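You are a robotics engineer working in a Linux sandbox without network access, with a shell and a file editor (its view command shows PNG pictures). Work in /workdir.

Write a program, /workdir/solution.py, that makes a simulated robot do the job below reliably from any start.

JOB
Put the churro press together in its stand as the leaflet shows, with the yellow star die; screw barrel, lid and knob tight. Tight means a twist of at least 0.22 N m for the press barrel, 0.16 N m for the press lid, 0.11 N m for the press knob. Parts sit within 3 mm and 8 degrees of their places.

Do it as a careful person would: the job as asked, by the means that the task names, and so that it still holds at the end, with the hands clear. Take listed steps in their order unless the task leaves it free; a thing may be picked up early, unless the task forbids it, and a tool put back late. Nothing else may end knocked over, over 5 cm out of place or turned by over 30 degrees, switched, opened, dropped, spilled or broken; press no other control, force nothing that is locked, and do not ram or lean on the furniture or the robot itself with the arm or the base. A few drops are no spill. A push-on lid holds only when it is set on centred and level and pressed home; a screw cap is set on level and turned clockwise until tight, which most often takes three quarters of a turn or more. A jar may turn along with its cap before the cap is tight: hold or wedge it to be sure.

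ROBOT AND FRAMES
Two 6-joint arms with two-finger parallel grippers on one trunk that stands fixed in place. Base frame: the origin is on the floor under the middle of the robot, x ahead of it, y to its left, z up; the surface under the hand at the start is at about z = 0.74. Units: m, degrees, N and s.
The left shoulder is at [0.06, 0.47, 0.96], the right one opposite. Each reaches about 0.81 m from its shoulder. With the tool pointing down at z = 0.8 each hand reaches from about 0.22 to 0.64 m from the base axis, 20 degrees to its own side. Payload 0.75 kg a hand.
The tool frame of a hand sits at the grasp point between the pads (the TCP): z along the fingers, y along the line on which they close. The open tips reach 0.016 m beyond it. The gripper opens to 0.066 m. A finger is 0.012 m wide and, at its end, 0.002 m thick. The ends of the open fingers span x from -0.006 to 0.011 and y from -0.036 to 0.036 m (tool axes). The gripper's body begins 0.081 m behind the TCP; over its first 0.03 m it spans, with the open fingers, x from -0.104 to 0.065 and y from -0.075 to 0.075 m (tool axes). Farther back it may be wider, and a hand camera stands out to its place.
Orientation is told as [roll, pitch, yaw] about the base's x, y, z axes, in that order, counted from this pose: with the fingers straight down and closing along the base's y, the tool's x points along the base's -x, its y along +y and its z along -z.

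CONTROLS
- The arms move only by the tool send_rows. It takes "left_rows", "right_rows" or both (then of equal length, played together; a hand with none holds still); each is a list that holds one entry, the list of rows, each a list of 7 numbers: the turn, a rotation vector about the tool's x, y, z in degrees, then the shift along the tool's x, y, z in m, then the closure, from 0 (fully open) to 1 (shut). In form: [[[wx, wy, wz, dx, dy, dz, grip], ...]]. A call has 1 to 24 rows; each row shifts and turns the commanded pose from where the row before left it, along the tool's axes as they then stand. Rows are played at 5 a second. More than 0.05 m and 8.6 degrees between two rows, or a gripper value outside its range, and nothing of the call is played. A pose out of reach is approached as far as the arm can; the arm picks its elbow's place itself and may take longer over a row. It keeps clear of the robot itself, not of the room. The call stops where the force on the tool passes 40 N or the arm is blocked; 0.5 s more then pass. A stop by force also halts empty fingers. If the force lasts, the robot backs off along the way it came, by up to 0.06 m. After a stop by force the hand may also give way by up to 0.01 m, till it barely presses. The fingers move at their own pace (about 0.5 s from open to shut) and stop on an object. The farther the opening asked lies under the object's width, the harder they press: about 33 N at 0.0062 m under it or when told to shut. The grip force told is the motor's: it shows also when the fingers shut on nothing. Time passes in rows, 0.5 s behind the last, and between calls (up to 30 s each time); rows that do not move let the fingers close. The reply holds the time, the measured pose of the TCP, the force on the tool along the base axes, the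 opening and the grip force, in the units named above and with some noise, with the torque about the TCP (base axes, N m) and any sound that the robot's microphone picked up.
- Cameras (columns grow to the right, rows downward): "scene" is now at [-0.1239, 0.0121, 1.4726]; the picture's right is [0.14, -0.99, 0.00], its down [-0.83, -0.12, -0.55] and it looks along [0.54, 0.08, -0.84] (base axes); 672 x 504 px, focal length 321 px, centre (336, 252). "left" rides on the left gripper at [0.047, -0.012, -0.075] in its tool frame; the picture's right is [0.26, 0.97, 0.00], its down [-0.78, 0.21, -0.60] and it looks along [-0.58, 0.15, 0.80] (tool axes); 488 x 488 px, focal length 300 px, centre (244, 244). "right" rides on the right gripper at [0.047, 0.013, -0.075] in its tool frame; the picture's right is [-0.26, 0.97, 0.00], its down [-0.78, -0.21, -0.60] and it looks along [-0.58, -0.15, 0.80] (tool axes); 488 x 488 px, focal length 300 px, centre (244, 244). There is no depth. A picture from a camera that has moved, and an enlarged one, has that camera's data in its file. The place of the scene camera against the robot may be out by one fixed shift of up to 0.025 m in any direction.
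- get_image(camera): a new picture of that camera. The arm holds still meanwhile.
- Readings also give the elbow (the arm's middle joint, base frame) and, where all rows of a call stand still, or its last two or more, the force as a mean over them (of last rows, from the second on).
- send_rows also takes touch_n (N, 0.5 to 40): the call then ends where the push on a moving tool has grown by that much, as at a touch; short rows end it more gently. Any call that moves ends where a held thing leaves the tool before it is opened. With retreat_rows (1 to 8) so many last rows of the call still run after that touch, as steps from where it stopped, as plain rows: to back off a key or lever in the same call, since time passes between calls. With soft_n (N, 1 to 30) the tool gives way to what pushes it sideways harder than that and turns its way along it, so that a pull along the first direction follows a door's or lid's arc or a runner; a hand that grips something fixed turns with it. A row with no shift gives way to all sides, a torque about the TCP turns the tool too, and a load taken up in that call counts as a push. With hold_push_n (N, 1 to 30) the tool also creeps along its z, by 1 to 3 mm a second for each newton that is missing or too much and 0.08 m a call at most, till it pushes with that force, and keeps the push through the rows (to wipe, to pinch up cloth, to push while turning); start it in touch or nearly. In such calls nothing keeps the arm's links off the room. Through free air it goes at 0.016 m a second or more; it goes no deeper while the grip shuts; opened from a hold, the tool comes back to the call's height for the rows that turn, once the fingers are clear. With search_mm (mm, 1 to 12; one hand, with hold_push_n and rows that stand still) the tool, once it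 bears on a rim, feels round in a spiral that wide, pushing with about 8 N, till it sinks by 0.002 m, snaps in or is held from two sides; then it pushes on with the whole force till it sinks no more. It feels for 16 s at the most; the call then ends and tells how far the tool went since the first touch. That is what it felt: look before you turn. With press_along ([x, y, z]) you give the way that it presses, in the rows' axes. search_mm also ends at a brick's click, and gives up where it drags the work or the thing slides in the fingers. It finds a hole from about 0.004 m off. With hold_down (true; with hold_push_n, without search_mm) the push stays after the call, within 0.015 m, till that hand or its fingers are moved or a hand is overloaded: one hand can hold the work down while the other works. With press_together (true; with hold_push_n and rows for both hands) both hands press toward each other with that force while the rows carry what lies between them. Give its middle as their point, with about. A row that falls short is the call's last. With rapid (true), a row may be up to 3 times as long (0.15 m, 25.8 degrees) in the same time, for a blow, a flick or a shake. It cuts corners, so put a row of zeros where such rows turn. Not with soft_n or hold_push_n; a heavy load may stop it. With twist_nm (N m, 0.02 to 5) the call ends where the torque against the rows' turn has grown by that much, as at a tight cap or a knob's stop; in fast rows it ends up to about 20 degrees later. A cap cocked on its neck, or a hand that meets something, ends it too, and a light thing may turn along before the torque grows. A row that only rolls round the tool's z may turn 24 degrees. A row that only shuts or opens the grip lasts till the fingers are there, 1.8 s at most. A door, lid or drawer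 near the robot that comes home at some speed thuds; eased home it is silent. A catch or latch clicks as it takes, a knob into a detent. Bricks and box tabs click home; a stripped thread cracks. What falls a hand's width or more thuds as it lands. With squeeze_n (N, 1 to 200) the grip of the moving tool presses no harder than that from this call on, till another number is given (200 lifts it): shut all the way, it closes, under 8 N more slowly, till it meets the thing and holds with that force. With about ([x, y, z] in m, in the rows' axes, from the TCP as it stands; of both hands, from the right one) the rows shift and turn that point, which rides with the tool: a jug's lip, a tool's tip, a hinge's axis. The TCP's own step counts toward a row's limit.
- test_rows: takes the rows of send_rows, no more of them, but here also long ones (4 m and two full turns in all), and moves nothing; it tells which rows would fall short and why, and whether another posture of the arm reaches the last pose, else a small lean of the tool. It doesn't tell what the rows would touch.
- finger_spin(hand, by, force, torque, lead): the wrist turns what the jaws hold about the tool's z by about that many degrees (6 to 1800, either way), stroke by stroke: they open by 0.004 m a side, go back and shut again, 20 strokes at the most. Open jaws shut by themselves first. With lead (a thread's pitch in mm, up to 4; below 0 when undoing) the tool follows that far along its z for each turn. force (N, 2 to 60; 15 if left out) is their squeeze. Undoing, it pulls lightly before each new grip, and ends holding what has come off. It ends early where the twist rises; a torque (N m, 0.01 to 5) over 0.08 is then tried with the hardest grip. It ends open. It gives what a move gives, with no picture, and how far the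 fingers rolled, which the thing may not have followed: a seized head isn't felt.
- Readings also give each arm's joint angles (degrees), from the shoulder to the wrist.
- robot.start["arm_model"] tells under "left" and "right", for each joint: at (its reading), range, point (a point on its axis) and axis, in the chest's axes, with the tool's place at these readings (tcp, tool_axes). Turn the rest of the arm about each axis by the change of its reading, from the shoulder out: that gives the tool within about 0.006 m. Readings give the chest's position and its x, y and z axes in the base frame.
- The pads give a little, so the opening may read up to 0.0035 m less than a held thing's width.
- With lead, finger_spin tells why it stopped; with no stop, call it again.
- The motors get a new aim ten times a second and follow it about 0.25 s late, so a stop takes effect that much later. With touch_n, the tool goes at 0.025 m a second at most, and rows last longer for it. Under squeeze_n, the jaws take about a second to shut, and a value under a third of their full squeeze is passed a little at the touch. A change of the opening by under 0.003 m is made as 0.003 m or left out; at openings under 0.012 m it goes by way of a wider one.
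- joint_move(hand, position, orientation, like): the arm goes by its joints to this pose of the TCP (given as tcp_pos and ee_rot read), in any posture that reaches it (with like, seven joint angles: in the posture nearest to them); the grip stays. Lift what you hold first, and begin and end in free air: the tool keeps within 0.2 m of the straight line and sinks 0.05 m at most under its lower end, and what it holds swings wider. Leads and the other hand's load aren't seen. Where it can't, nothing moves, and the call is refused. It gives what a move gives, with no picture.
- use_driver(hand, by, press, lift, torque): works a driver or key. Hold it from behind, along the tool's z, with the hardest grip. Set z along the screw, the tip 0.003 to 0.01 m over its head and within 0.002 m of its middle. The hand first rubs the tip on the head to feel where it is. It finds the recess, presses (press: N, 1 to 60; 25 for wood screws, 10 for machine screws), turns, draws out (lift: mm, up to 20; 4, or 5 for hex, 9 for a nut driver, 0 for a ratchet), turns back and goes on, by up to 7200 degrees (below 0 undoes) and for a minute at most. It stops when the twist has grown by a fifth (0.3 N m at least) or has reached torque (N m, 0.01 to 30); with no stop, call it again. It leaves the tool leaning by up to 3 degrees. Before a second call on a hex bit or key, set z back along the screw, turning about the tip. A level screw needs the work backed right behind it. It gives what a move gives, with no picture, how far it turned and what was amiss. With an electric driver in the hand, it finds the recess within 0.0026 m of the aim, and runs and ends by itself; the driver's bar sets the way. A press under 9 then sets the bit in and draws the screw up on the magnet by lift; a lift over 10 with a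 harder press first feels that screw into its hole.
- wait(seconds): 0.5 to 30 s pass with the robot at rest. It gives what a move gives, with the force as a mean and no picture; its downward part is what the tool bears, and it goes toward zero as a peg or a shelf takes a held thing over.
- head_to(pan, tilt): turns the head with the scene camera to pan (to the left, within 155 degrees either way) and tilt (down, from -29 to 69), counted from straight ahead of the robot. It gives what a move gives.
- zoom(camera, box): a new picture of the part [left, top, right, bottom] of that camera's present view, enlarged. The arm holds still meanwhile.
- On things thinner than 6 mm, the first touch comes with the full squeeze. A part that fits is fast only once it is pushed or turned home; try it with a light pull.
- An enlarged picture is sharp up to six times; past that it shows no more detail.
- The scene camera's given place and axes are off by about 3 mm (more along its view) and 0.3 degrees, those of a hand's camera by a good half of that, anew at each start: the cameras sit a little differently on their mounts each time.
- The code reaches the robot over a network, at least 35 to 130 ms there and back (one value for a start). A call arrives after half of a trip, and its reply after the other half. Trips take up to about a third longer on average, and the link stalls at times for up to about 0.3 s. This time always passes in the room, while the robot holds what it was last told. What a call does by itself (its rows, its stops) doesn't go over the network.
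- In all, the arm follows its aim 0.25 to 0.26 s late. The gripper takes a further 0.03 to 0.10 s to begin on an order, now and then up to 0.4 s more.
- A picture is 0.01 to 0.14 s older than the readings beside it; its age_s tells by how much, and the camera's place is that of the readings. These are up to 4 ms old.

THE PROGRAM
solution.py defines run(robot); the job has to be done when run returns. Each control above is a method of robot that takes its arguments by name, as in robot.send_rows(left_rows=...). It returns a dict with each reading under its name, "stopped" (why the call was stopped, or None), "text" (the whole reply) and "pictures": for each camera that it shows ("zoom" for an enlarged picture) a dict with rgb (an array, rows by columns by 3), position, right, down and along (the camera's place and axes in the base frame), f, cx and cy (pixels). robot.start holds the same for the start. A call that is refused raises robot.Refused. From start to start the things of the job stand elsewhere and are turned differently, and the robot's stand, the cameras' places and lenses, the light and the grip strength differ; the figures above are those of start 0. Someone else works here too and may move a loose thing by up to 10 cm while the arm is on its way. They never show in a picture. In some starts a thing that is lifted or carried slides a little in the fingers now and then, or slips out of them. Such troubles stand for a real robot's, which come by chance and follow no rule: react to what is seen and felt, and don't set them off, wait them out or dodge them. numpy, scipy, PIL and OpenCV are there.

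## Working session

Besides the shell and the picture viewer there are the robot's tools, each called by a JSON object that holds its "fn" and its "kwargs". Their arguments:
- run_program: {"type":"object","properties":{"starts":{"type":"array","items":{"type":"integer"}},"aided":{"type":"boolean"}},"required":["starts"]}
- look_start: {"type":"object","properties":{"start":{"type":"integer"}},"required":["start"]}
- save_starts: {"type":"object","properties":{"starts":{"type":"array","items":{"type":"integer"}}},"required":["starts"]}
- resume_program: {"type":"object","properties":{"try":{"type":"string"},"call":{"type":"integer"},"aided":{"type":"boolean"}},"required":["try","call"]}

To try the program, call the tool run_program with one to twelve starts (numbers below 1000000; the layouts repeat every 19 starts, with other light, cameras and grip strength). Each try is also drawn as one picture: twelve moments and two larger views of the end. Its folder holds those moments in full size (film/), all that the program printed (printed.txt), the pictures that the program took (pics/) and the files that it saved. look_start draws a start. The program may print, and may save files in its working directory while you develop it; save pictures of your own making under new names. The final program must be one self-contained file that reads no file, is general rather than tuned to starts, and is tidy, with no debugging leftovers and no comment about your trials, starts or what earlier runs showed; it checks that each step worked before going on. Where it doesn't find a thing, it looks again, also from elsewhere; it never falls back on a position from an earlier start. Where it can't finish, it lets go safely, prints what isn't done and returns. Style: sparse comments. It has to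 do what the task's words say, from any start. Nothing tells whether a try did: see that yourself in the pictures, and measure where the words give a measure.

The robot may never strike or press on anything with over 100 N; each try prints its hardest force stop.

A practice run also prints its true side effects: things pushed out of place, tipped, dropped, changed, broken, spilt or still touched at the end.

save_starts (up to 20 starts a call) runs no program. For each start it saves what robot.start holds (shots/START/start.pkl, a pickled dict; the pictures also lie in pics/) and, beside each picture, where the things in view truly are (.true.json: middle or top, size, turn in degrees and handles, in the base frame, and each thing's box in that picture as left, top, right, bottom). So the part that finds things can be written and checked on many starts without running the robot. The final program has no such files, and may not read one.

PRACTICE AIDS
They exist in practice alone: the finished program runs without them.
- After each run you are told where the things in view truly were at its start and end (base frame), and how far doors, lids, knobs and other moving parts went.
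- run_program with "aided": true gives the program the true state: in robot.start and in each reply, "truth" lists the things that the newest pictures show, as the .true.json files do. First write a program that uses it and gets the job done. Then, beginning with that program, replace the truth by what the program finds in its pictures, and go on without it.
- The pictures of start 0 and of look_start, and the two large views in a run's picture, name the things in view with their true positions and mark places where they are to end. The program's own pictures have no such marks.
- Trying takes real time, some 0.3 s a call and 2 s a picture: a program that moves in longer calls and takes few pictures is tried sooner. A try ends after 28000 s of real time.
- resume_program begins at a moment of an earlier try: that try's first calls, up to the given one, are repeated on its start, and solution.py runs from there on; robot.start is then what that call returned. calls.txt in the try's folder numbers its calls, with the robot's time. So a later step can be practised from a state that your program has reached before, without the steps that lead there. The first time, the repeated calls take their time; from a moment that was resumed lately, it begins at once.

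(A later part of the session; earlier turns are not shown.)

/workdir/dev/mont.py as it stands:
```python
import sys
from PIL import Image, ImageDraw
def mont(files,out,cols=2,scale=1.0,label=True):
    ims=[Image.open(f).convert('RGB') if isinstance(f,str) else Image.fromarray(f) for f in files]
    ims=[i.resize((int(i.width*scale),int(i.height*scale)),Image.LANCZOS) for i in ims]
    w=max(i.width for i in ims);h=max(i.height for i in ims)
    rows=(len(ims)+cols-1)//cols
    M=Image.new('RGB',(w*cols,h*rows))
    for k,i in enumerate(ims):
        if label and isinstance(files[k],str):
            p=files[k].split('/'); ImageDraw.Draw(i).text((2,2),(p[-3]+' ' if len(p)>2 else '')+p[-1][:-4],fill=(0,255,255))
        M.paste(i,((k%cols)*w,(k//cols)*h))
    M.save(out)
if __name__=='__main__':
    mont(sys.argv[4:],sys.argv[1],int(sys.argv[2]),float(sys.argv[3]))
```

```bash
cd /workdir && cat src/j_job.py
```

```text
# ----------------------------------------------------------------- the job

class Job:
    def __init__(self, robot):
        self.robot, self.world = robot, World()
        self.world.read(robot.start)
        self.arms = [Arm(robot, self.world, hand) for hand in SIDE]
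        self.eyes = Eyes(robot, self.world)
        self.turned = dict.fromkeys(SEATS, 0.0)

    # ---- finding and fetching

    def park(self, but=None):
        for arm in self.arms:
            if arm is not but:
                arm.park()

    def locate(self, *names):
        """Makes sure of where these things are, and the stand and the tall parts."""
        self.park()
        self.eyes.survey()
        for name in ('stand', *TALL, *names):
            if name not in self.world.holder:
                self.eyes.hunt(self.arms, name)
                self.park()

    def prepare(self):
        self.locate()
        for arm in self.arms:
            self.eyes.calibrate(arm)
            arm.park()
            note('CAL', np.degrees(self.world.zeros(arm.hand)))

    def hover(self, arm, name, G, back):
        """Waits over a part and looks at it; tells whether it still is where it was."""
        world, before = self.world, self.world.pose(name)
        self.park(but=arm)
        arm.open()
        arm.travel(world.joints(arm.hand, backed(before @ G, back)))
        if not self.eyes.examine(name, arm.hand):
            self.eyes.lose(name)
            raise Trouble(f'the {name} is not where it was')
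        moved = offset(before, world.pose(name))
        return norm(moved[:3]) < 0.012 and norm(moved[3:]) < 12 * DEG

    def seize(self, arm, name, grip, goal):
        arm.open(grip.width + GAPE)
        way, overlap = goal[:3, 2], np.clip(SHAPES[name].height - apply(grip.T, UP * FINGERTIP)[2], 0, 0.012)
        arm.line_up(backed(goal, overlap + 0.007), PAD, way, 1.2 * MM)
        if (arm.lower(backed(goal, 0.003), PAD, way, 3.5 * MM) or arm.lower(goal, PAD, way, push=3 * MM)) > 0.004:
            raise Trouble(f'something is in the way of the {arm.hand} hand')
        arm.close(grip.force)
        note('CLOSED', name, '%.1f' % (arm.opening / MM), arm.reply[arm.hand + '_grip_force'], show(arm.miss(goal, PAD)))
        if not (arm.gripping and -0.35 * grip.width - 0.002 < arm.opening - grip.width < 0.003):
            raise Trouble(f'the fingers missed the {name}')

    def take_hold(self, arm, name, grip, goal):
        T = self.world.pose(name)
        self.seize(arm, name, grip, goal)
        centring = arm.miss(goal, PAD)[:3] @ arm.tool[:3, 1] * arm.tool[:3, 1]
        give = ([2.5, 1.5, 0.7], [2, 2, 1]) if name == 'seal' else ([0.8, 0.6, 0.6], 0.8)
        self.world.put(name, shifted(T, -centring), *give, arm.hand)

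    def seen_in_hand(self, arm, name):
        cameras = ('scene', arm.hand) if name in TALL else (arm.hand, 'scene')
        return arm.gripping and any(self.eyes.check(name, camera, reach)
                                    for camera in cameras for reach in (0.006, SHAPES[name].size))

    def still_held(self, arm, name):
        if not self.seen_in_hand(arm, name):
            raise Trouble(f'the {name} has slipped')
        note('  in hand', name, '%.1f' % (arm.opening / MM), where(pose(DOWN) @ self.world.local(name)), truth(name))

    def pick(self, arm, name, grip):
        world = self.world
        for _ in range(3):
            cost, G = take(arm, name, grip, world.pose(name))
            if not np.isfinite(cost):
                raise Trouble(f'the {name} is out of reach')
            if self.hover(arm, name, G, grip.back):
                break
        note('PICK', name, where(world.pose(name)), truth(name))
        goal = world.pose(name) @ G
        lift = SEATS[name].over + 0.02 - world.local(name)[2, 3] if world.holder[name] else 0.04
        self.take_hold(arm, name, grip, goal)
        arm.glide(shifted(arm.tool, UP * lift))
        if not self.seen_in_hand(arm, name):
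            # Whatever the fingers may hold goes back to where it came from.
            arm.lower(goal, PAD, step=4 * MM)
            self.eyes.lose(name)
            self.let_go(arm, grip.back)
            raise Trouble(f'the {name} did not come along')
        note('  in hand', name, '%.1f' % (arm.opening / MM), where(pose(DOWN) @ self.world.local(name)), truth(name))

    def let_go(self, arm, back, ribbed=False):
        arm.relax()
        arm.open(arm.opening + GAPE)
        if ribbed:
            # Frees a fingertip that has caught behind a rib and would lift the press.
            arm.roll(-math.copysign(12 * DEG, arm.q[5]), 4 * DEG)
        arm.glide(backed(arm.tool, back))

    def set_down(self, arm, name, wish=None):
        """Sets a held part down, if it can on the spot wished for."""
        world, back = self.world, GRIPS[name][0].back + 0.02 * (name == 'barrel')
        spots = [] if wish is None else [wish]
        for tilt in {0, SIDEWAYS.get(name, 0) * DEG, lean(world.pose(name))}:
            spots += free_spots(world, self.eyes.ground, name, tilt)
        for attempt in range(6):
            inside = world.local(name)
            ways = [take(arm, name, Grip(inv(inside), 0, arm.opening, 0, back), spot) for spot in spots]
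            costs = [cost + (spot is not wish) * (8 + 5 * lean(spot)) for (cost, _), spot in zip(ways, spots)]
            if not np.isfinite(costs).any():
                break
            best = np.argmin(costs)
            spot = spots[best] @ ways[best][1] @ inside
            arm.travel(world.joints(arm.hand, shifted(spot, UP * 0.035) @ inv(inside)))
            self.eyes.check(name, arm.hand if name in TALL else 'scene')
            unsure = 0 if self.seen_in_hand(arm, name) else 0.01
            if norm(offset(inside, world.local(name))[3:]) > (3 + 2 * attempt) * DEG:
                continue
            goal, foot = spot @ inv(world.local(name)), world.local(name)[:3, 3]
            arm.line_up(shifted(goal, UP * (0.011 + unsure)), foot, within=2 * MM)
            left = arm.lower(shifted(goal, -UP * (0.005 + unsure)), foot, push=2 * MM)
            note('LANDED %.1f' % (left / MM - 5))
            if left < 0.01 + 0.002 * attempt + 2 * unsure:
                world.put(name, pose(spot[:3, :3], [*world.pose(name)[:2, 3], spot[2, 3]]), [2, 2, 0.5], [0.5, 0.5, 3])
                self.let_go(arm, back)
                note('SET DOWN', name, where(world.pose(name)), truth(name))
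                return
            arm.glide(shifted(arm.tool, UP * 0.025))
            spots.pop(best)
        raise Trouble(f'there is no room to set the {name} down')

    def fetch(self, name):
        """Gets a part into the hand that can fit it."""
        for _ in range(5):
            try:
                arm, grip, spot = plan(self.arms, self.eyes.ground, name)
            except Trouble:
                self.eyes.lose(name)
                raise
            arm.failures[id(grip)] += 1
            self.pick(arm, name, grip)
            for each in self.arms:
                each.failures.clear()
            if spot is None:
                return arm, grip
            self.set_down(arm, name, spot)
            self.locate(name)
        raise Trouble(f'the {name} does not come within reach')

    def bring_stand(self):
        """Slides the stand by its collar to where the hands can work."""
        world = self.world
        for _ in range(4):
            self.locate()
            note('STAND', where(world.pose('stand')), truth('stand'))
            move = work_spot(world, self.eyes.ground)
            if not move.any():
                return
            arm, grip, G, leg = towing(self.arms, move)
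            if self.hover(arm, 'stand', G, grip.back):
                arm.failures[id(grip)] += 1
                goal = world.pose('stand') @ G
                self.seize(arm, 'stand', grip, goal)
                try:
                    arm.tow(shifted(goal, leg), PAD)
                finally:
                    world.lay('stand', arm.tool @ inv(G))
                self.let_go(arm, grip.back)

    # ---- fitting

    def above(self, name, R, height, aside=0):
        """The tool's pose that has a held part at this height over the table, on the axis of what guides it there."""
        seat = SEATS[name]
        guide, level = ('barrel', seat.release) if name == 'lid' and height < 0.205 else (seat.onto, seat.entry)
        T = self.world.pose(guide)
        mouth = apply(T, UP * (TABLE + level - T[2, 3]))[:2] + aside
        return pose(R, [*mouth, TABLE + height]) @ inv(self.world.local(name))

    def loosen_piston(self):
        """Allows for the piston's rocking: freely in the open barrel, and a little in the hole of the lid."""
        world = self.world
        if world.holder.get('lid') == 'stand':
            world.put('piston', shifted(world.pose('stand'), UP * SEATS['piston'].rest), 0.6, [0.3, 0.3, 3], 'stand')
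        else:
            world.put('piston', world.pose('piston'), 0.6, [0.6, 0.6, 3], 'stand')

    def sight_seat(self, arm, name, T):
        """Looks at the stand and at what a held part goes onto, with the tool at or near T."""
        onto = SEATS[name].onto
        for step in (0 * UP, *circle(25, 8)[:4]):
            arm.travel(self.world.joints(arm.hand, shifted(T, step)))
            if onto == 'piston':
                self.loosen_piston()
            if all(self.eyes.sees(guide, 'scene', arm.hand) for guide in dict.fromkeys(('stand', onto))):
                return
        raise Trouble(f'the {onto} is not where it was')

    def insert(self, arm, name, grip):
        """Lowers a held part onto its seat, or onto the start of its thread."""
        world, eyes, seat = self.world, self.eyes, SEATS[name]
        world.offered.add(name)
        for attempt in range(7):
            cost, turn = fit_in(arm, name, world.local(name), grip.width)
            if not np.isfinite(cost):
                raise Trouble(f'the {name} sits badly in the hand')
            self.sight_seat(arm, name, lookout(arm.hand, name, world.pose('stand') @ turn @ inv(world.local(name))))
            eyes.check(name, arm.hand if name in TALL else 'scene')
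            self.still_held(arm, name)

            R = levelled(world.pose('stand') @ turn)[:3, :3]
            aside = 0.2 * MM * attempt * (attempt > 1) * rz(2.4 * attempt)[:2, 0]
            left = self.sink(arm, name, R, aside)
            note('SUNK', name, 'left %.1f' % (left / MM), where(inv(world.pose('stand')) @ world.pose(name)))
            if left < seat.short and self.caught(arm, name, R, aside):
                return
            arm.glide(self.above(name, R, seat.over + 0.015), 0.03)
        raise Trouble(f'the {name} does not go into its place')

    def sink(self, arm, name, R, aside):
        """Gives how far above its mark the part has come to rest."""
        seat, foot = SEATS[name], self.world.local(name)[:3, 3]
        end = seat.release - 0.003 * (seat.release - seat.rest < 0.01)
        arm.glide(self.above(name, R, seat.over + 0.02, aside))
        arm.line_up(self.above(name, R, seat.over + 0.011, aside), foot)
        for height, step, push in ((seat.entry + 0.007, 4, 4), (seat.entry - 0.005, 1.5, 4),
                                   (seat.release + 0.009, 6, 14 if name == 'piston' else 4), (end, 1.5, 4)):
            if arm.lower(self.above(name, R, max(height, end), aside), foot, step=step * MM, push=push * MM):
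                break
        return self.world.pose(name)[2, 3] - TABLE - seat.release

    def caught(self, arm, name, R, aside):
        """Tells whether a part that has gone down to its mark has also got onto the pin."""
        if name == 'bar':
            self.still_held(arm, name)
            T = inv(self.world.pose('stand')) @ self.world.pose(name)
            note('ON PIN', where(T))
            return norm(T[:2, 3]) < 0.005 and lean(T) < 9 * DEG and T[2, 3] < SEATS[name].rest + 0.006
        return name != 'knob' or self.knob_holds(arm, R, aside)

    def knob_holds(self, arm, R, aside):
        """Lifts the knob a little: if its thread has caught, the bar comes along."""
        world, bar = self.world, self.world.pose('bar')
        arm.roll(40 * DEG)
        seated = self.above('knob', rz(-40 * DEG) @ R, SEATS['knob'].release, aside)
        arm.glide(shifted(seated, UP * 0.016), 0.03)
        world.put('bar', shifted(bar, UP * 0.012), [1, 1, 8], [0.8, 0.8, 5], 'stand')
        caught = not (self.eyes.sees('bar', 'scene', arm.hand) and world.pose('bar')[2, 3] < bar[2, 3] + 0.005)
        note('CAUGHT', caught, where(world.local('bar')), truth('bar'))
        world.put('bar', pose(world.pose('bar')[:3, :3], bar[:3, 3]), 1, [0.8, 0.8, 3], 'stand')
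        if caught:
            self.turned['knob'] = 40 * DEG
            arm.glide(shifted(seated, UP * 0.003), 0.02)
            arm.lower(shifted(seated, -UP * 0.003), world.local('knob')[:3, 3])
        return caught

    def leave(self, arm, name, back):
        """Lets go of a part that should now stand on the press's axis."""
        world = self.world
        T = levelled(inv(world.pose('stand')) @ world.pose(name))
        T[:3, 3] = [*T[:2, 3] * (0.6 if name in ('bar', 'knob') else 0), self.due_height(name)]
        world.put(name, world.pose('stand') @ T, [0.5, 0.5, 1.5] if T[2, 3] < 0.2 else 1.2, [0.8, 0.8, 3], 'stand')
        self.let_go(arm, back, name in THREADS)

    def sits(self, name, within):
        T = self.world.local(name)
        return (self.world.holder[name] == 'stand' and abs(T[2, 3] - SEATS[name].rest) < within
                and norm(T[:2, 3]) < 0.003 + 0.015 * T[2, 3] and lean(T) < 7 * DEG)

    def in_ring(self, name):
        *aside, height = apply(inv(self.world.pose('stand')) @ self.world.pose(name), SHAPES[name].middle)
        return name in TAMPING and norm(aside) < 0.008 and height < SEATS[name].over

    def tamp(self, arm, name):
        """Levels a part that lies cocked in the ring, by spreading the fingertips on it."""
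        world, top = self.world, SEATS[name].rest + SHAPES[name].height
        T = world.pose('stand') @ turns('any') @ pose(DOWN, UP * (top + FINGERTIP + MM))
        q = world.joints(arm.hand, backed(T, 0.04))
        for wrist in np.radians([-60, 0, 60]) + arm.random.uniform(-0.5, 0.5):
            best = abs(q[:, 5] - wrist).argmin()
            arm.travel(q[best])
            arm.line_up(backed(T[best], 0.025), PAD, within=MM)
            for opening in TAMPING[name]:
                arm.open(opening * MM)
                left = arm.lower(T[best], PAD, step=2 * MM, push=MM)
                note('TAMP', name, opening, 'left %.1f' % (left / MM), arm.opening)
            arm.open(0.02)
            arm.glide(backed(T[best], 0.04))
        world.put(name, shifted(world.pose('stand'), UP * SEATS[name].rest), [0.5, 0.5, 1.5], 1, 'stand')

    def inspect(self, arm, name):
        """Makes sure that a part is in its place."""
        if not self.eyes.sees(name, arm.hand, 'scene'):
            arm.park()
            if not self.eyes.check(name, 'scene', 0.015):
                self.world.forget(name)
                raise Trouble(f'the {name} is not in the press')
        note('SITS', name, where(self.world.local(name)), truth(name))
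        if not self.sits(name, 2.5 * MM):
            raise Trouble(f'the {name} does not sit right')

    # ---- screwing

    def thread_left(self, name):
        """The angle that a thread should still have to go."""
        return (SEATS[name].release - SEATS[name].rest) / THREADS[name].pitch * 2 * np.pi - self.turned[name]

    def due_height(self, name):
        lift = max(self.thread_left(name), 0) * THREADS[name].pitch / (2 * np.pi) if name in THREADS else 0
        return SEATS[name].rest + lift

    def regrip(self, arm, name):
        """Grips a part of the press from straight above, with the wrist wound back. Gives the part's height."""
        world, grip = self.world, next(grip for grip in GRIPS[name] if not grip.tilt)
        G = turns(name) @ grip.T
        q = world.joints(arm.hand, backed(levelled(world.pose(name)) @ G, 0.02))
        best = abs(q[:, 5] - LOWEST[5] - 11 * DEG).argmin()
        if abs(q[best] - arm.q)[:5].max() < 0.2:
            arm.roll(q[best, 5] - arm.q[5], 20 * DEG)
            if not (self.eyes.check(name, arm.hand) or self.eyes.check(name, 'scene')):
                raise Trouble(f'the {name} is not where it was')
        else:
            self.hover(arm, name, G[best], SEATS[name].over - SEATS[name].rest + 0.02)
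        note('REGRIP', name, where(world.local(name)), truth(name))
        height = world.local(name)[2, 3]
        self.take_hold(arm, name, grip, levelled(world.pose(name)) @ G[best])
        return height

    def start_thread_anew(self, arm, name):
        R, release = levelled(self.world.pose(name))[:3, :3], SEATS[name].release
        arm.line_up(self.above(name, R, release + 0.009), self.world.local(name)[:3, 3], within=MM)
        arm.lower(self.above(name, R, release - 0.003), self.world.local(name)[:3, 3])
        note('ANEW', name, where(inv(self.world.pose('stand')) @ self.world.pose(name)))
        self.turned[name] = 0.0

    def stroke(self, arm, name, idle):
        """Screws as far as the wrist goes; tells whether the thread is tight. Notes its free twist in idle."""
        (pitch, twist, push), loads = THREADS[name], [0.0] * 6
        if push:
            arm.press(push)
        while arm.q[5] < HIGHEST[5] - 6 * DEG:
            left = self.thread_left(name)
            enough = twist * np.clip(1 + 0.03 * left, 0.8, 1)
            if np.mean(loads[-5 if push else -3:]) > enough:
                return True
            if push and left < 0.5 and 0.06 < np.mean(loads[-2:]) < enough + 0.01 and norm(arm.force) < 28:
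                arm.press(3)
            step = np.clip(left - 50 * DEG, 5 * DEG, 80 * DEG)
            if loads[-1] > 0.13:
                step = (4 if push else 0.5 if loads[-1] > enough else 1.5) * DEG
            step = min(step, HIGHEST[5] - 4 * DEG - arm.q[5])
            arm.roll(step, 8 * DEG, pitch * step / (2 * np.pi), twist_nm=0.6)
            self.turned[name] += step
            if left > 0.5:
                idle.append(-arm.twist)
            loads.append(-arm.twist - np.median(idle))
            note('  screw', name, '%.0f twist %.2f lag %.2f' % (self.turned[name] / DEG, arm.twist, (arm.aim - arm.q)[5] / DEG), where(inv(self.world.pose('stand')) @ self.world.pose(name)), arm.force)
        return False

    def tighten(self, arm, name):
        world, seat, idle = self.world, SEATS[name], [0.06]
        if world.held(arm.hand) and (lean(pose(DOWN) @ world.local(name)) > 3 * DEG
                                     or norm(world.local(name)[:2, 3]) > 2 * MM):
            self.leave(arm, name, 0.02)
        for _ in range(7 + int(self.thread_left(name) / 4)):
            if not world.held(arm.hand):
                height = self.regrip(arm, name)
                lag = height - self.due_height(name)
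                if lag > 2 * MM and height < seat.release - MM:
                    self.turned[name] = (seat.release - height + 0.5 * MM) / THREADS[name].pitch * 2 * np.pi
                elif abs(lag) > 3 * MM or name != 'knob' and self.thread_left(name) < -2 * np.pi:
                    self.start_thread_anew(arm, name)
            tight = self.stroke(arm, name, idle) and self.thread_left(name) < 2 * np.pi
            self.leave(arm, name, 0.04 if tight else 0.02)
            if tight:
                note('TIGHT', name, 'idle %.2f' % np.median(idle))
                return
        raise Trouble(f'the {name} does not get tight')

    # ---- the steps

    def nearest_arm(self):
        return self.arms[stretch(self.world.pose('stand')[:3, 3]).argmin()]

    def mount(self, name):
        world = self.world
        if 'stand' not in world.holder.values():
            self.bring_stand()
        self.locate(name)
        arm = self.nearest_arm()
        if world.holder[name]:
            self.eyes.check(name, 'scene')
        if self.in_ring(name) and not self.sits(name, 2.5 * MM):
            self.tamp(arm, name)
        elif not self.sits(name, 0.012 if name in THREADS else 0.003):
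            if name in world.offered - {'ring'} and not self.eyes.check('ring', 'scene'):
                raise Trouble('the press has come out of its stand')
            self.turned[name] = 0.0
            arm, grip = self.fetch(name)
            self.insert(arm, name, grip)
            if name not in THREADS:
                self.leave(arm, name, grip.back)
        if name in THREADS:
            self.tighten(arm, name)
        arm.open()
        self.inspect(arm, name)

    def square_bar(self):
        """Turns the piston by its knob, the way that tightens, until the bar lies along the stand."""
        self.locate('bar')
        arm = self.nearest_arm()
        for _ in range(6):
            if not self.eyes.sees('bar', 'scene', arm.hand, reach=0.04):
                raise Trouble('the bar is not in view')
            askew = wrap(heading(self.world.local('bar')[:3, 0]), np.pi)
            note('BAR askew %.1f' % (askew / DEG), truth('bar'), truth('piston'), truth('knob'))
            if abs(askew) < 4 * DEG:
                return
            self.regrip(arm, 'knob')
            arm.roll(askew % np.pi * (0.9 if askew % np.pi > 0.5 else 1), 4 * DEG, twist_nm=0.4)
            self.leave(arm, 'knob', 0.03)
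            arm.open()
        raise Trouble('the bar does not turn with the knob')

    def unload(self, arm, name):
        world, seat = self.world, SEATS[name]
        *aside, height = (inv(world.pose('stand')) @ world.pose(name))[:3, 3]
        in_press = name in world.offered and norm(aside) < 0.015 and height < seat.over + 0.012
        if in_press and (height < seat.release + 0.002 or self.turned[name]):
            self.leave(arm, name, 0.03)
        elif arm.gripping:
            if in_press:
                arm.glide(shifted(arm.tool, UP * (seat.over + 0.015 - height)), 0.03)
            self.set_down(arm, name)
        else:
            world.forget(name)
            self.let_go(arm, 0.03)

    def recover(self):
        """Empties the hands safely and takes them out of the way."""
        for arm in self.arms:
            if name := self.world.held(arm.hand):
                self.unload(arm, name)
            elif arm.grip:
                self.let_go(arm, 0.03)
            arm.open()
        self.park()

    def persist(self, step, *arguments):
        """Does a step; after a mishap tidies up, looks again and tries anew."""
        for attempt in range(8):
            try:
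                if attempt:
                    self.recover()
                return step(*arguments)
            except (Trouble, self.robot.Refused) as trouble:
                note_trouble(trouble)
                if attempt == 7:
                    raise Trouble(trouble) from None
                print(f'Trying again: {trouble}.')


def run(robot):
    job = Job(robot)
    steps = [('look round', job.prepare), *((f'fit the {name}', job.mount, name) for name in SEATS),
             ('square the bar', job.square_bar)]
    try:
        while steps:
            job.persist(*steps[0][1:])
            steps.pop(0)
        print('The press is assembled.')
    except Trouble as trouble:
        print(f'Stopped: {trouble}. Not done: {", ".join(step[0] for step in steps)}.')
    try:
        job.persist(job.recover)
    except Trouble as trouble:
        print(f'The hands are not clear: {trouble}.')
```

```bash
cd /workdir && grep -nE "PLAN|STAND|TOW|TROUBLE|PICK" runs/044_start163/log.txt | cut -c1-200 | tail -45
```

```text
84:  68   150 TOW left tilt 50 cost 5.5 [-235.01   58.05   -0.01] 242 [-36.  54.  69. -61.  29. -94.]
129: 110   209 STAND (344.2 67.1 740.0 lean 0.0 yaw 83) TRUE@110 [0.344, 0.069, 0.765] y83 t0
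130: 110   209 TOW left tilt 0 cost 0.4 [-5.7  15.95 -0.  ] 17 [-53.  36.  89.   5.  56. -45.]
159: 135   243 STAND (338.7 82.2 740.0 lean 0.0 yaw 83) TRUE@135 [0.338, 0.084, 0.765] y83 t0
175: 141   243 PLAN ring left tilt 0 cost 0.9 (direct 0.9, first 0.3 last 0.4) 0
178: 144   256 PICK ring (534.5 217.0 745.6 lean 0.1 yaw 30) TRUE@144 [0.533, 0.22, 0.758] y-90 t0
193: 159   278 TROUBLE the left arm was stopped @ mount:1955 > insert:1762 > sight_seat:1747 > travel:2134 > travel:1052 > follow:1007 > play:958
212: 172   288 STAND (338.8 82.1 740.0 lean 0.0 yaw 83) TRUE@172 [0.338, 0.084, 0.765] y83 t0
228: 178   288 PLAN ring left tilt 0 cost 0.8 (direct 0.8, first 0.4 last 0.4) 0
231: 181   304 PICK ring (466.1 150.0 751.6 lean 0.1 yaw 63) TRUE@181 [0.465, 0.153, 0.764] y-117 t0
287: 229   349 PLAN die left tilt 0 cost 0.8 (direct 0.8, first 0.4 last 0.4) 0
290: 232   358 PICK die (377.7 296.8 741.1 lean 7.8 yaw -0) TRUE@232 [0.375, 0.299, 0.75] y126 t8
342: 276   404 PLAN seal left tilt 0 cost 0.8 (direct 0.8, first 0.4 last 0.4) 0
346: 279   413 PICK seal (534.6 327.3 753.8 lean 0.4 yaw 0) TRUE@279 [0.533, 0.33, 0.756] y-90 t0
396: 323   463 PLAN barrel right tilt 45 cost 6.6 (direct inf, first 0.1 last 0.2) (321.0 195.0 740.0 lean 0.0 yaw 0)
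400: 326   479 PICK barrel (559.4 -110.0 745.5 lean 0.2 yaw -0) TRUE@326 [0.56, -0.107, 0.811] y-117 t0
447: 365   534 PLAN barrel left tilt 0 cost 0.2 (direct 0.2, first 0.0 last 0.2) 0
450: 368   542 PICK barrel (321.7 196.6 740.2 lean 0.1 yaw -15) TRUE@368 [0.322, 0.198, 0.805] y-134 t0
578: 507   712 PLAN piston right tilt 45 cost 2.1 (direct 2.1, first 0.0 last 0.6) 0
581: 510   722 PICK piston (578.2 -377.4 740.9 lean 0.6 yaw 0) TRUE@510 [0.581, -0.374, 0.838] y49 t0
668: 591   804 PLAN lid right tilt 15 cost 7.0 (direct inf, first 0.4 last 0.9) (317.5 -25.5 740.0 lean 0.0 yaw 0)
671: 594   817 PICK lid (508.1 -235.8 745.6 lean 0.2 yaw -0) TRUE@594 [0.51, -0.233, 0.757] y108 t0
712: 632   861 PLAN lid left tilt 0 cost 2.0 (direct 2.0, first 0.5 last 0.9) 0
715: 636   873 PICK lid (318.3 -24.1 740.0 lean 0.1 yaw 90) TRUE@636 [0.32, -0.022, 0.751] y-162 t0
871: 805  1073 PLAN bar right tilt 30 cost 2.2 (direct 2.2, first 0.4 last 0.2) 0
874: 808  1083 PICK bar (436.0 -163.4 745.6 lean 0.1 yaw 90) TRUE@808 [0.438, -0.16, 0.754] y-90 t0
891: 825  1106 TROUBLE the right arm was stopped @ mount:1955 > insert:1762 > sight_seat:1747 > travel:2134 > travel:1052 > follow:1007 > play:958
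905: 839  1118 PLAN bar left tilt 0 cost 0.7 (direct 0.7, first 0.4 last 0.2) 0
908: 842  1136 PICK bar (459.4 154.4 751.6 lean 9.4 yaw 157) TRUE@842 [0.46, 0.159, 0.76] y-22 t10
978: 906  1207 PLAN knob left tilt 45 cost inf (direct inf, first 0.4 last 0.9) 0
979: 906  1207 TROUBLE no arm can bring the knob @ mount:1954 > fetch:1691 > plan:1496
988: 914  1231 PLAN knob left tilt 45 cost inf (direct inf, first 0.3 last 0.9) 0
989: 914  1231 TROUBLE no arm can bring the knob @ mount:1954 > fetch:1691 > plan:1496
1019: 973  1355 PLAN knob left tilt 45 cost inf (direct inf, first 0.4 last 0.9) 0
1020: 973  1355 TROUBLE no arm can bring the knob @ mount:1954 > fetch:1691 > plan:1496
1032: 989  1398 PLAN knob left tilt 45 cost inf (direct inf, first 0.4 last 0.9) 0
1033: 989  1398 TROUBLE no arm can bring the knob @ mount:1954 > fetch:1691 > plan:1496
1045:1003  1434 PLAN knob left tilt 45 cost inf (direct inf, first 0.4 last 0.9) 0
1046:1003  1434 TROUBLE no arm can bring the knob @ mount:1954 > fetch:1691 > plan:1496
1058:1019  1479 PLAN knob left tilt 45 cost inf (direct inf, first 0.4 last 0.9) 0
1059:1019  1479 TROUBLE no arm can bring the knob @ mount:1954 > fetch:1691 > plan:1496
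1071:1035  1519 PLAN knob left tilt 45 cost inf (direct inf, first 0.4 last 0.9) 0
1072:1035  1519 TROUBLE no arm can bring the knob @ mount:1954 > fetch:1691 > plan:1496
1084:1051  1559 PLAN knob left tilt 45 cost inf (direct inf, first 0.4 last 0.9) 0
1085:1051  1559 TROUBLE no arm can bring the knob @ mount:1954 > fetch:1691 > plan:1496
```

```bash
cd /workdir && cat src/g_eyes.py src/dd_find.py
```

```text
# ----------------------------------------------------------------- looking

# How far, in mm and degrees, a thing may have shifted unseen.
PLAY = {'hand': ([3, 0.6, 3], [1, 6, 1]), 'stand': ([1, 1, 2], [1.5, 1.5, 8]), 'flat': ([5, 5, 0.1], [0.05, 0.05, 6]),
        'loose': (4, 6)}
LANDMARKS = ('stand', 'ring', 'die', 'green die', 'white die', 'lid', 'bar')


class Eyes:
    def __init__(self, robot, world):
        self.robot, self.world, self.ground = robot, world, None
        self.focal = {camera: data['f'] for camera, data in robot.start['pictures'].items()}
        self.sightings, self.vain = dict.fromkeys(SIDE, 0), dict.fromkeys(LOOKS, 0)

    def face_table(self):
        self.robot.head_to(pan=5, tilt=52)
        self.robot.wait(seconds=0.5)
        data = self.robot.get_image(camera='scene')['pictures']['scene']
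        R = Rotation.from_matrix(np.stack([data['right'], data['down'], data['along']], 1)).as_matrix()
        self.world.unknown('scene', pose(R, data['position']), covariance(12, 0.35))

    def zoom(self, camera, low, high):
        return self.robot.zoom(camera=camera, box=np.r_[low, high].round(2).tolist())['pictures']['zoom']

    def mosaic(self, camera):
        """A wide picture pieced together from enlarged ones."""
        corner, factor, columns = ((84, 120), 4, 3) if camera == 'scene' else ((0, 0), 2, 2)
        size = FRAME[camera] / factor
        tiles = [[self.zoom(camera, corner + size * (i, j), corner + size * (i + 1, j + 1)) for i in range(columns)]
                 for j in range(2)]
        return Picture(dict(tiles[0][0], rgb=np.vstack([np.hstack([tile['rgb'] for tile in row]) for row in tiles])))

    def close_up(self, camera, points, margin):
        """A picture enlarged round points of the room; None where they are out of view."""
        P, frame, f = apply(inv(self.world.pose(camera)), points), FRAME[camera], self.focal[camera]
        P = P[P[:, 2] > 0.02]
        low = ((P[:, :2] - margin) / P[:, 2:] * f + frame / 2).min(0, initial=9e9).clip(0, frame)
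        high = ((P[:, :2] + margin) / P[:, 2:] * f + frame / 2).max(0, initial=0).clip(0, frame)
        if (high - low).min() < 5:
            return None
        half = frame / 2 * np.clip(((high - low) / frame).max(), 1 / 6, 1)
        if half[0] > 0.45 * frame[0]:
            return Picture(self.robot.get_image(camera=camera)['pictures'][camera])
        middle = np.clip((low + high) / 2, half, frame - half)
        return Picture(self.zoom(camera, middle - half, middle + half))

    def variants(self, name, cov):
        """The moves, in its own axes, that a thing may have made unseen."""
        holder = self.world.holder[name]
        if holder in SIDE:
            pad = inv(self.world.local(name)) @ pose(p=PAD)
            swings = [*map(ry, np.radians(range(-60, 61, 5))), *map(rx, np.radians([-15, -8, 8, 15]))]
            slides = [pose(p=self.world.pose(name)[2, :3] * z * MM) for z in (3, -3, -6, -10)]
            return [pad @ pose(R) @ inv(pad) for R in swings] + slides
        if holder and name == 'bar':
            return [pose(rz(a)) for a in np.radians(range(0, 180, 6))]
        if holder and name == 'piston':
            upright = inv(self.world.local(name)) @ levelled(self.world.local(name))
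            return [upright @ pose(rot(axis * DEG)) for axis in (0 * UP, *circle(2.5, 0) / MM, *circle(5, 0) / MM)]
        if holder:
            cocked = [pose(rot(np.cross(UP, unit(edge)) * tilt * DEG), edge) @ pose(p=-edge)
                      for edge in circle(SHAPES[name].radius / MM, 0) for tilt in (10, 20) if name not in THREADS]
            return [pose(p=UP * z * MM) for z in (-6, -3, 3, 6)] + cocked * (name not in TALL)
        spread, axes = np.linalg.eigh(cov[:3, :3])
        return [pose(p=axes[:, 2] * k * max(np.sqrt(spread[2]), 2 * MM)) for k in (-3, -2, -1, 1, 2, 3)]

    def check(self, name, camera, reach=0.006, picture=None, rival=0.0):
        """Looks for a thing near where it should be. Gives the fit's score, False if it is gone, None if hidden."""
        world, shape, holder = self.world, SHAPES[name], self.world.holder[name]
        (T, cov), hidden = world.expect(camera, name), world.screen(camera, [name])
        edges = shape.outline(inv(T)[:3, 3])[0]
        edges = edges[~hidden(apply(T, edges))]
        reach += 2 * np.sqrt(np.trace(cov[:3, :3]))
        picture = len(edges) > 20 and (picture or self.close_up(camera, apply(world.pose(name), edges), reach))
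        if not picture:
            note('  hidden', name, camera)
            return None
        mm, degrees = PLAY['hand' if holder in SIDE else holder or ('flat' if name in HEAVY else 'loose')]
        doubt, play = 2 * cov + covariance(0.6, 0.3), covariance(mm, degrees, world.local(name)[:3, :3])
        pixels = int(min(min(reach, 0.02) * picture.f / norm(apply(T, edges)).mean(), 160))
        fit = picture.fit(shape, T, hidden, doubt)
        if fit.score < 0.88 or world.surprise(camera, name, fit) > 20:
            slid = picture.slide(shape, T, hidden, pixels)
            for share in (0.1, 1):
                other = picture.fit(shape, slid, hidden, doubt + share * play)
                fit = other if other.score > fit.score + 0.03 else fit
        if fit.score < 0.72 and name not in ROUGH:
            others = [picture.fit(shape, picture.slide(shape, T @ move, hidden, pixels), hidden, doubt + 0.2 * play)
                      for move in self.variants(name, cov)]
            other = max(others, key=lambda other: other.score * min(other.share, fit.share) ** 0.5)
            note('   variants %.2f -> %.2f share %.2f' % (fit.score, other.score, other.share))
            fit = other if other.score > max(fit.score + 0.08, 0.66) else fit
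        note_fit(world, picture, camera, name, T, fit, hidden)
        if fit.score < LOOKS[name].score:
            return None if fit.share < 0.3 else False
        if world.surprise(camera, name, fit) > (25 if holder in SIDE and name in TALL else 50):
            if fit.score < rival - 0.1:
                return None
            if holder:
                world.put(name, world.pose(camera) @ fit.T, mm, degrees, holder)
            else:
                world.lay(name, world.pose(camera) @ fit.T)
        world.learn(camera, name, fit)
        return fit.score

    def sees(self, name, *cameras, reach=0.006):
        """Looks with each of the cameras; a poor fit does not overrule a good one."""
        best = 0.0
        for camera in cameras:
            best = max(best, self.check(name, camera, reach, rival=best) or 0.0)
        return best > 0

    def examine(self, name, hand):
        """Looks at a part from close by. One that seems sunk into the table or tray stands on its head."""
        world = self.world
        if not self.check(name, hand, 0.015):
            return world.holder[name] and self.check(name, 'scene')
        T = world.pose(name)
        level = floor(world)[cells(T[:3, 3])]
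        if name in ('die', 'knob') and lean(T) < 20 * DEG and 0.006 < level - T[2, 3] < 0.02:
            world.lay(name, pose(p=[*apply(T, SHAPES[name].middle)[:2], level]) @ resting(name, np.pi))
            return self.check(name, hand, 0.015)
        return True

    def seated(self, name, picture):
        """Tells whether a part that was lost sits in the press."""
        world, seat = self.world, SEATS[name]
        world.put(name, shifted(world.pose('stand'), UP * seat.rest), [1, 1, 3], [1.5, 1.5, 5], 'stand')
        if not (self.check(name, 'scene', 0.01) and norm(world.local(name)[:2, 3]) < 0.004
                and abs(world.local(name)[2, 3] - seat.rest - 0.003) < 0.006
                and shows_colour(picture, name, world.expect('scene', name)[0], world.screen('scene', [name]))):
            world.forget(name)
        return name in world.holder

    def lose(self, name):
        """Notes where a thing was sought in vain, lest something that only looks like it mislead again."""
        self.vain[name] += distances(self.world, [name], 0.01) < 0.01
        self.world.forget(name)

    def find(self, name, camera, picture):
        if camera == 'scene':
            area = self.ground.open & (self.vain[name] < 2)
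        else:
            area = self.ground.open | self.ground.open.any(0) & (GRID[..., 0] < 0.25)
        fit = search(picture, self.world, camera, name, area)
        if fit:
            self.world.lay(name, self.world.pose(camera) @ fit.T)
            self.world.learn(camera, name, fit)
        note('FIND', name, camera, fit and '%.2f %s' % (fit.score, where(self.world.pose(name))), truth(name))
        return bool(fit)

    def survey(self):
        """Looks over the whole table: forgets the things that have gone and seeks all that are missing."""
        if 'scene' not in self.world.slot:
            self.face_table()
        world, picture = self.world, self.mosaic('scene')
        for name in world.loose():
            if self.check(name, 'scene', 0.004, picture) is False:
                world.forget(name)
        for group in (HEAVY, [name for name in LOOKS if name not in HEAVY]):
            self.ground = Ground(picture, world)
            for name in group:
                if not (name in world.holder or name in world.offered and self.seated(name, picture)):
                    self.find(name, 'scene', picture)
        self.ground = Ground(picture, world)
        world.keep_out = world.keep_out or self.ground.bulks
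        note_survey(world, picture)

    def viewpoints(self, arm, point, distances, room):
        """Random postures from which the arm's camera looks at a point."""
        random, mount, poses = arm.random, MOUNT[arm.hand], []
        for _ in range(200):
            R = rot(np.r_[random.uniform(-0.7, 0.7, 2), 0]) @ rz(random.uniform(-np.pi, np.pi)) @ DOWN
            ahead = unit(np.r_[random.uniform(-0.15, 0.15, 2), 1]) * random.uniform(*distances)
            ray = rot([0, 0.3, 0]) @ mount[:3, :3] @ ahead
            poses.append(pose(R, point - R @ (mount[:3, 3] + ray)))
        q = self.world.joints(arm.hand, np.array(poses))
        return q[(leeway(q) > 0.05) & (q[:, 2] > 50 * DEG) & (arm.clearance(q) > room)]

    def calibrate(self, arm):
        """Looks at things from the postures that tell most about how the arm differs from its readings."""
        world, floor = self.world, covariance(0.25, 0.25)
        views = [(name, q) for name in LANDMARKS if name in world.holder and self.sightings[arm.hand] < 10
                 for q in self.viewpoints(arm, world.pose(name)[:3, 3], (0.17, 0.27), 0.045)[:40]]

        def worth(view):
            cov = world.expect(arm.hand, *view)[1][:5, :5]
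            gain = np.linalg.slogdet(np.eye(5) + np.linalg.solve(floor[:5, :5], cov))[1]
            return gain - 0.4 * abs(view[1] - arm.q).max()

        while views and self.sightings[arm.hand] < 10:
            name, q = views.pop(int(np.argmax([worth(view) for view in views])))
            arm.travel(q, 0.04)
            if self.check(name, arm.hand):
                self.sightings[arm.hand] += 1
            elif self.check(name, 'scene') is False:
                raise Trouble(f'the {name} is not where it was')

    def hunt(self, arms, name):
        """Seeks a thing with the hands' cameras, from high up, first where the head sees least."""
        world = self.world
        unseen = self.ground.open * (0.1 + covered(world, 'scene', TRAYS)) * (GRID[..., 0] < 0.62)
        if name in world.slot:
            unseen = unseen + (norm(GRID - world.pose(name)[:3, 3] * [1, 1, 0] - UP * TABLE) < 0.1)
        for _ in range(10):
            point = GRID.reshape(-1, 3)[ndimage.uniform_filter(unseen, int(0.2 / CELL)).argmax()]
            unseen = unseen * (norm(GRID - point) > 0.13)
            arm, idle = sorted(arms, key=lambda arm: -SIDE[arm.hand] * point[1])
            idle.park()
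            q = self.viewpoints(arm, point, (0.32, 0.42), 0.045)
            T = world.tool(arm.hand, q) @ MOUNT[arm.hand]
            steep = unit(T[:, :3, 3] - point - [0.1, 0, 0])[:, 2] * (T[:, 2, 3] > TABLE + 0.33)
            if steep.any():
                arm.travel(q[steep.argmax()], 0.04)
                if self.find(name, arm.hand, self.mosaic(arm.hand)):
                    return
        raise Trouble(f'the {name} is nowhere to be seen')


# ----------------------------------------------------------------- finding

Look = namedtuple('Look', 'colour points tilts score')
CELL = 0.0035
GRID = np.stack(np.meshgrid(np.arange(0.16, 0.95, CELL), np.arange(-0.75, 0.9, CELL), [TABLE], indexing='ij'), -1)[:, :, 0]


def circle(radius, z):
    return MM * np.c_[unit(polygon(8, 1))[[0, 4, 2, 6, 1, 5, 3, 7]] * radius, np.ones(8) * z]


# Each thing's colour, points that show it, the tilts at which it may rest, and the least score of a true fit.
LOOKS = {
    'stand': Look('dark', circle(64, 24), (0,), 0.6),
    'tray': Look('pale green', circle((115, 85), 6), (0,), 0.5),
    'second tray': Look('pale green', circle((115, 85), 6), (0,), 0.5),
    'piston': Look('white', circle(12, 14), (0, 94, 85), 0.55),
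    'barrel': Look('steel', circle(8, np.linspace(45, 105, 8)), (0, 90, 180, 78, 102), 0.55),
    'ring': Look('red', circle(23, 18), (0, 180, 90, 20), 0.6),
    'lid': Look('red', circle(19, 9), (0, 20, 180, 155, 90), 0.55),
    'die': Look('yellow', circle(15, 16), (0, 42, 20, 180), 0.6),
    'seal': Look('blue', circle(18.9, 2), (0, 20), 0.55),
    'bar': Look('wood', circle((55, 4), 12), (0, 90), 0.6),
    'green die': Look('green', circle(15, 16), (0,), 0.65),
    'white die': Look('white', circle(15, 16), (0,), 0.7),
    'knob': Look('dark', circle(10, 21), (0, 70, 95, 180), 0.55),
    'piston holder': Look('wood', circle(20, 8), (0,), 0.65),
    'die holder': Look('wood', circle(13.5, 10), (0,), 0.75),
}


def cells(P):
    return tuple(np.clip(np.round((P - GRID[0, 0])[..., :2] / CELL).astype(int), 0, np.subtract(GRID.shape[:2], 1)).T)


def disc(radius):
    return cv2.getStructuringElement(cv2.MORPH_ELLIPSE, (2 * round(radius / CELL) + 1,) * 2)


def blobs(mask):
    """The convex outlines of a map's patches, largest first, as rows and columns."""
    outlines = cv2.findContours(mask.astype(np.uint8), cv2.RETR_EXTERNAL, cv2.CHAIN_APPROX_SIMPLE)[0]
    outlines = sorted(outlines, key=cv2.contourArea, reverse=True)
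    return [cv2.approxPolyDP(cv2.convexHull(outline, clockwise=True), 1, True)[:, 0, ::-1] for outline in outlines]


def covered(world, camera, skip, height=0.0):
    """A map of what the robot and the known things hide from a camera."""
    coarse = GRID[1::3, 1::3] + UP * height
    mask = world.screen(camera, skip)(apply(inv(world.pose(camera)), coarse.reshape(-1, 3)))
    return cv2.resize(mask.reshape(coarse.shape[:2]).astype(np.float32), GRID.shape[1::-1]) > 0.5


def distances(world, names, height):
    """A map of how far it is, up to 20 cm, to the nearest of some things."""
    least = np.full(GRID.shape[:2], 0.2)
    for name in names:
        T, shape = world.pose(name), SHAPES[name]
        near = norm(GRID - apply(T, shape.middle)) < shape.size + 0.2
        least[near] = np.minimum(least[near], shape.distance(apply(inv(T), GRID[near] + UP * height)))
    return least


def floor(world):
    """A map of the height at which things rest: on the table, on a tray or on the plate of the stand."""
    tray, plate = (distances(world, set(names) & set(world.holder), 0.002) < 0 for names in (TRAYS, ['stand']))
    return TABLE + np.maximum(0.006 * tray, 0.028 * plate)


class Ground:
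    """Maps of the table from a picture of the scene: how far inside it and how far from anything a point is."""

    def __init__(self, picture, world):
        P = apply(inv(world.pose('scene')), GRID)
        seen, hsv = picture.inside(picture.pixels(P)), picture.hsv[picture.index(P)]
        sample = hsv[seen & picture.coloured('wood', P) & (abs(GRID[..., 1]) < 0.45)]
        if len(sample) < 1000:
            raise Trouble('the table is not in view')
        tint = hsv - np.median(sample, 0)
        glare = np.clip(tint[..., 2:] / 0.1, 0, 1) * [3.5, -0.05, 0]
        wood = seen & (abs(tint - glare) < [3.5, 0.08, 0.4] + abs(glare)).all(-1)
        top = (wood | (distances(world, set(TRAYS) & set(world.holder), 0.002) < 0.004)).astype(np.uint8)
        whole = cv2.morphologyEx(cv2.morphologyEx(top, cv2.MORPH_OPEN, disc(0.01)), cv2.MORPH_CLOSE, disc(0.02))
        patches = blobs(whole)
        corners = np.vstack([patch for patch in patches if cv2.contourArea(patch) > 0.15 * cv2.contourArea(patches[0])])
        table = cv2.fillConvexPoly(0 * top, cv2.convexHull(corners[:, ::-1].copy()), 1)
        self.inset = ndimage.distance_transform_edt(table) * CELL
        known = covered(world, 'scene', TRAYS)
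        smooth = picture.edge_maps.max(0)[picture.index(P)] < 0.45
        self.room = ndimage.distance_transform_edt(table & top & smooth & ~known) * CELL
        bulky = cv2.morphologyEx(table & ~top & ~known, cv2.MORPH_OPEN, disc(0.04))
        self.open = (ndimage.maximum_filter1d(table, int(0.12 / CELL), 0) > 0) & (GRID[..., 0] < 0.75)
        self.bulks = []
        for corners in blobs(bulky) if set(HEAVY) <= set(world.holder) else []:
            section = GRID[tuple(corners.T)]
            middle = section.mean(0)
            self.bulks.append((Shape().solid((section - middle)[:, :2] / MM, 0, 260), pose(p=middle)))
            self.open &= outside(section[:, :2], GRID.reshape(-1, 3)).reshape(seen.shape) > 0.01


def resting(name, tilt):
    """The pose of a thing that lies at this tilt with its middle over the origin."""
    T = pose(rx(tilt)) @ pose(rz(30 * DEG * (name == 'ring')), -SHAPES[name].middle)
    return shifted(T, -UP * apply(T, SHAPES[name].skin())[:, 2].min())


def likely_poses(picture, C, name, tilt, spots, blind):
    """Poses in the room at which a thing's colour and edges show best to a camera at C."""
    shape, look, M, found, tilted = SHAPES[name], LOOKS[name], inv(C), [], resting(name, tilt)
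    size = norm(apply(tilted, shape.skin())[:, :2]).max()
    for yaw in np.arange(0, DEG * (360 if tilt else SYMMETRY.get(name, 1)), min(1.5 * CELL / size, 20 * DEG)):
        rest = pose(rz(yaw), UP * 0.007 * (name not in HEAVY)) @ tilted
        left, misses = spots, -4 * blind
        for point in apply(rest, look.points):
            misses = misses + ~picture.coloured(look.colour, apply(M, left + point))
            left, misses = left[misses < 3], misses[misses < 3]
        cells = left[:, :2] // (0.03 + 2 * size) @ [1, 100]
        for cell in np.unique(cells):
            here = left[cells == cell]
            P, _, normals, _ = picture.outline(shape, M @ shifted(rest, here.mean(0)), lambda Q: Q[:, 2] < 0.02)
            if len(P) > 20:
                few = np.linspace(0, len(P) - 1, 40).astype(int)
                rows, columns = picture.index((here @ M[:3, :3].T)[:, None] + apply(M @ rest, P[few]))
                votes = picture.edge_maps[direction_bins(normals[few]), rows, columns].mean(1)
                found.append((votes.max(), shifted(rest, here[votes.argmax()])))
    best = []
    for _, T in sorted(found, key=lambda entry: -entry[0]):
        if len(best) < 8 and all(norm(apply(T, look.points) - apply(B, look.points)).max() > 0.012 for B in best):
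            best.append(T)
    return best


def shows_colour(picture, name, T, hidden):
    P = apply(T, LOOKS[name].points)
    P = P[picture.inside(picture.pixels(P)) & ~hidden(P)]
    return picture.coloured(LOOKS[name].colour, P).sum() >= len(P) / 2


def search(picture, world, camera, name, area):
    """The best fit of a thing anywhere in an area of the table, or None."""
    C, hidden, shape = world.pose(camera), world.screen(camera, [name]), world.laden(name)
    area = area & picture.inside(picture.pixels(apply(inv(C), GRID))) & ~covered(world, camera, HEAVY, 0.035)
    others, stand = {other for other in world.loose() if (other in TRAYS) == (name in TRAYS)}, {'stand'}
    area &= ~ndimage.binary_fill_holes(distances(world, others - stand, 0.012) < 0.01)
    area &= distances(world, others & stand, 0.04) > 0.01
    spots = GRID[area] + np.outer(distances(world, others & stand, 0.012)[area] < 0, UP * 0.021)
    blind = covered(world, camera, HEAVY)[area] * (name not in HEAVY)
    doubt = ([4, 4, 1 if name in TRAYS else 15], [0.3, 0.3, 3]) if name in HEAVY else (5, 3)
    fits = [(LOOKS[name].score, None)]

    def attempt(T):
        fit = picture.fit(shape, inv(C) @ T, hidden, covariance(*doubt, T[:3, :3]), (7, 5, 4, 3, 2, 2))
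        worth = fit.score * fit.share ** 0.25 - (lean(T) > 0.2) * (0.02 if shape.size > 0.05 else 0.12)
        note_candidate(name, lean(T), C, fit, worth)
        if worth > fits[-1][0] and shows_colour(picture, name, fit.T, hidden):
            fits.append((worth, fit))

    for tilt in np.radians(LOOKS[name].tilts):
        for T in likely_poses(picture, C, name, tilt, spots, blind) if fits[-1][0] < 0.76 else []:
            attempt(T)
    if name == 'barrel' and len(fits) > 1:
        T = C @ fits[-1][1].T
        for end_for_end in (pose(), pose(rx(np.pi), 2 * shape.middle)):
            for step in circle(3, 0):
                attempt(shifted(T @ end_for_end, step))
    return fits[-1][1]
```

```bash
cd /workdir && cat dev/lib.py dev/y9.py dev/x14.py dev/x13.py; ls runs/044_start163
```

```text
import glob,sys,os
sys.path.insert(0,'/workdir/dev')
from mont import mont
for f in sorted(glob.glob('/workdir/src/*.py'))+['/workdir/dev/z_dev.py']: exec(compile(open(f).read(),f,'exec'))
DEV.log=sys.stdout
import types
_m=types.ModuleType('<run_path>');_m.__dict__.update(globals());sys.modules['<run_path>']=_m
def load_mosaic(s):
    n,tr,(w,m)=pickle.load(open(f'/workdir/runs/015_start{s}/cp_mosaic.pkl','rb'));return tr,w,m
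def load_pic(run,n):
    a=[c[0] for c in load_calls('/workdir/runs/'+run) if c[1] in('zoom','get_image')]
    b=sorted({int(os.path.basename(f).split('_')[0]) for f in glob.glob(f'/workdir/runs/{run}/pics/*.png')})
    f=glob.glob(f'/workdir/runs/{run}/pics/{b[a.index(n)-len(a)]:03d}_*.json')[0];d=json.load(open(f));d['rgb']=cv2.imread(f[:-4]+'png')[...,::-1].copy();return d
def run_mosaic(run,last):
    t=[load_pic(run,n) for n in range(last-5,last+1)]
    return Picture(dict(t[0],rgb=np.vstack([np.hstack([x['rgb'] for x in t[i:i+3]]) for i in(0,3)])))
def load_job(run,tag,n=None):
    j=pickle.load(open(f'/workdir/runs/{run}/cp_{tag}.pkl','rb'))[2]
    for o in (j,j.world,j.eyes,j.eyes.ground,*j.arms,*j.world.sights): o.__class__=globals()[type(o).__name__]
    if n: j.world.read([c[3] for c in load_calls('/workdir/runs/'+run) if c[0]<=n and 'left_tcp_pos' in c[3]][-1])
    return j
exec(open('/workdir/dev/lib.py').read())
for run in['036_start140','029_start104','036_start143','036_start148','031_start130','031_start126','036_start135','036_start136']:
    try: j=load_job(run,'mount_seal')
    except Exception as e: print(run,e);continue
    for a in j.arms: j.world.q[a.hand]=a.home
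    print(run,[l[16:90] for l in open(f'/workdir/runs/{run}/log.txt') if 'PLAN barrel' in l][0])
    plan(j.arms,j.eyes.ground,'barrel')
def revive(robot,run,tag,world=None):
    fake_module();n,DEV.truth,job=pickle.load(open(f'/workdir/runs/{run}/cp_{tag}.pkl','rb'))
    w=pickle.load(open(f'/workdir/runs/{run}/{world}.pkl','rb'))[0] if world else job.world
    for o in (job,job.eyes,*job.arms): o.robot,o.world=robot,w
    w.read(robot.start)
    for a in job.arms: a.reply,a.aim,a.lost=robot.start,a.q,True
    return job
def run(robot):
    robot=Spy(robot);s=start_number()
    try:
        tag,names={142:('ring',['die','seal']),136:('ring',['die']),141:('bar',['knob']),143:('bar',['knob']),146:('bar',['knob']),148:('barrel',['piston'])}[s]
        job=revive(robot,'036_start%d'%s,'mount_'+tag)
        job.world.forget(names[0]);job.world.offered.add(names[0]);job.recover()
        for n in names: job.persist(job.mount,n)
        if n=='knob': job.persist(job.square_bar)
        job.recover()
    except Exception: note(traceback.format_exc());print(traceback.format_exc()[-400:])
    note('END')
real_run,real_persist=run,Job.persist
def persist(self,step,*a):
    note('STEP',step.__name__,*a,'cpu %.0f'%time.process_time());real_persist(self,step,*a);checkpoint('_'.join([step.__name__,*a]),self)
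Job.persist=persist
def run(robot):
    try: real_run(Spy(robot))
    except Exception: note(traceback.format_exc());print(traceback.format_exc()[-400:])
    note('END cpu %.0f'%time.process_time())
RNG=np.random.default_rng(start_number())
DROPS=set(RNG.choice(list(SEATS),2,replace=False,p=np.array([1,2.5,1,3,2,2,2,2])/15.5))
real_travel=Arm.travel
def travel(self,*a):
    name=self.world.held(self.hand)
    if name in DROPS:
        DROPS.remove(name);DEV.drop=RNG.uniform(.15,1);DEV.gape=max(0,1-(self.opening+.008)/OPENING);note('DROP',name,'%.2f'%DEV.drop)
    real_travel(self,*a)
Arm.travel=travel
bad_0172.pkl
bad_0583.pkl
bad_0838.pkl
calls.pkl
calls.txt
cp_mount_bar.pkl
cp_mount_barrel.pkl
cp_mount_die.pkl
cp_mount_lid.pkl
cp_mount_piston.pkl
cp_mount_ring.pkl
cp_mount_seal.pkl
cp_prepare.pkl
cp_recover.pkl
film
film.png
fit
log.txt
pics
printed.txt
solution.py
```

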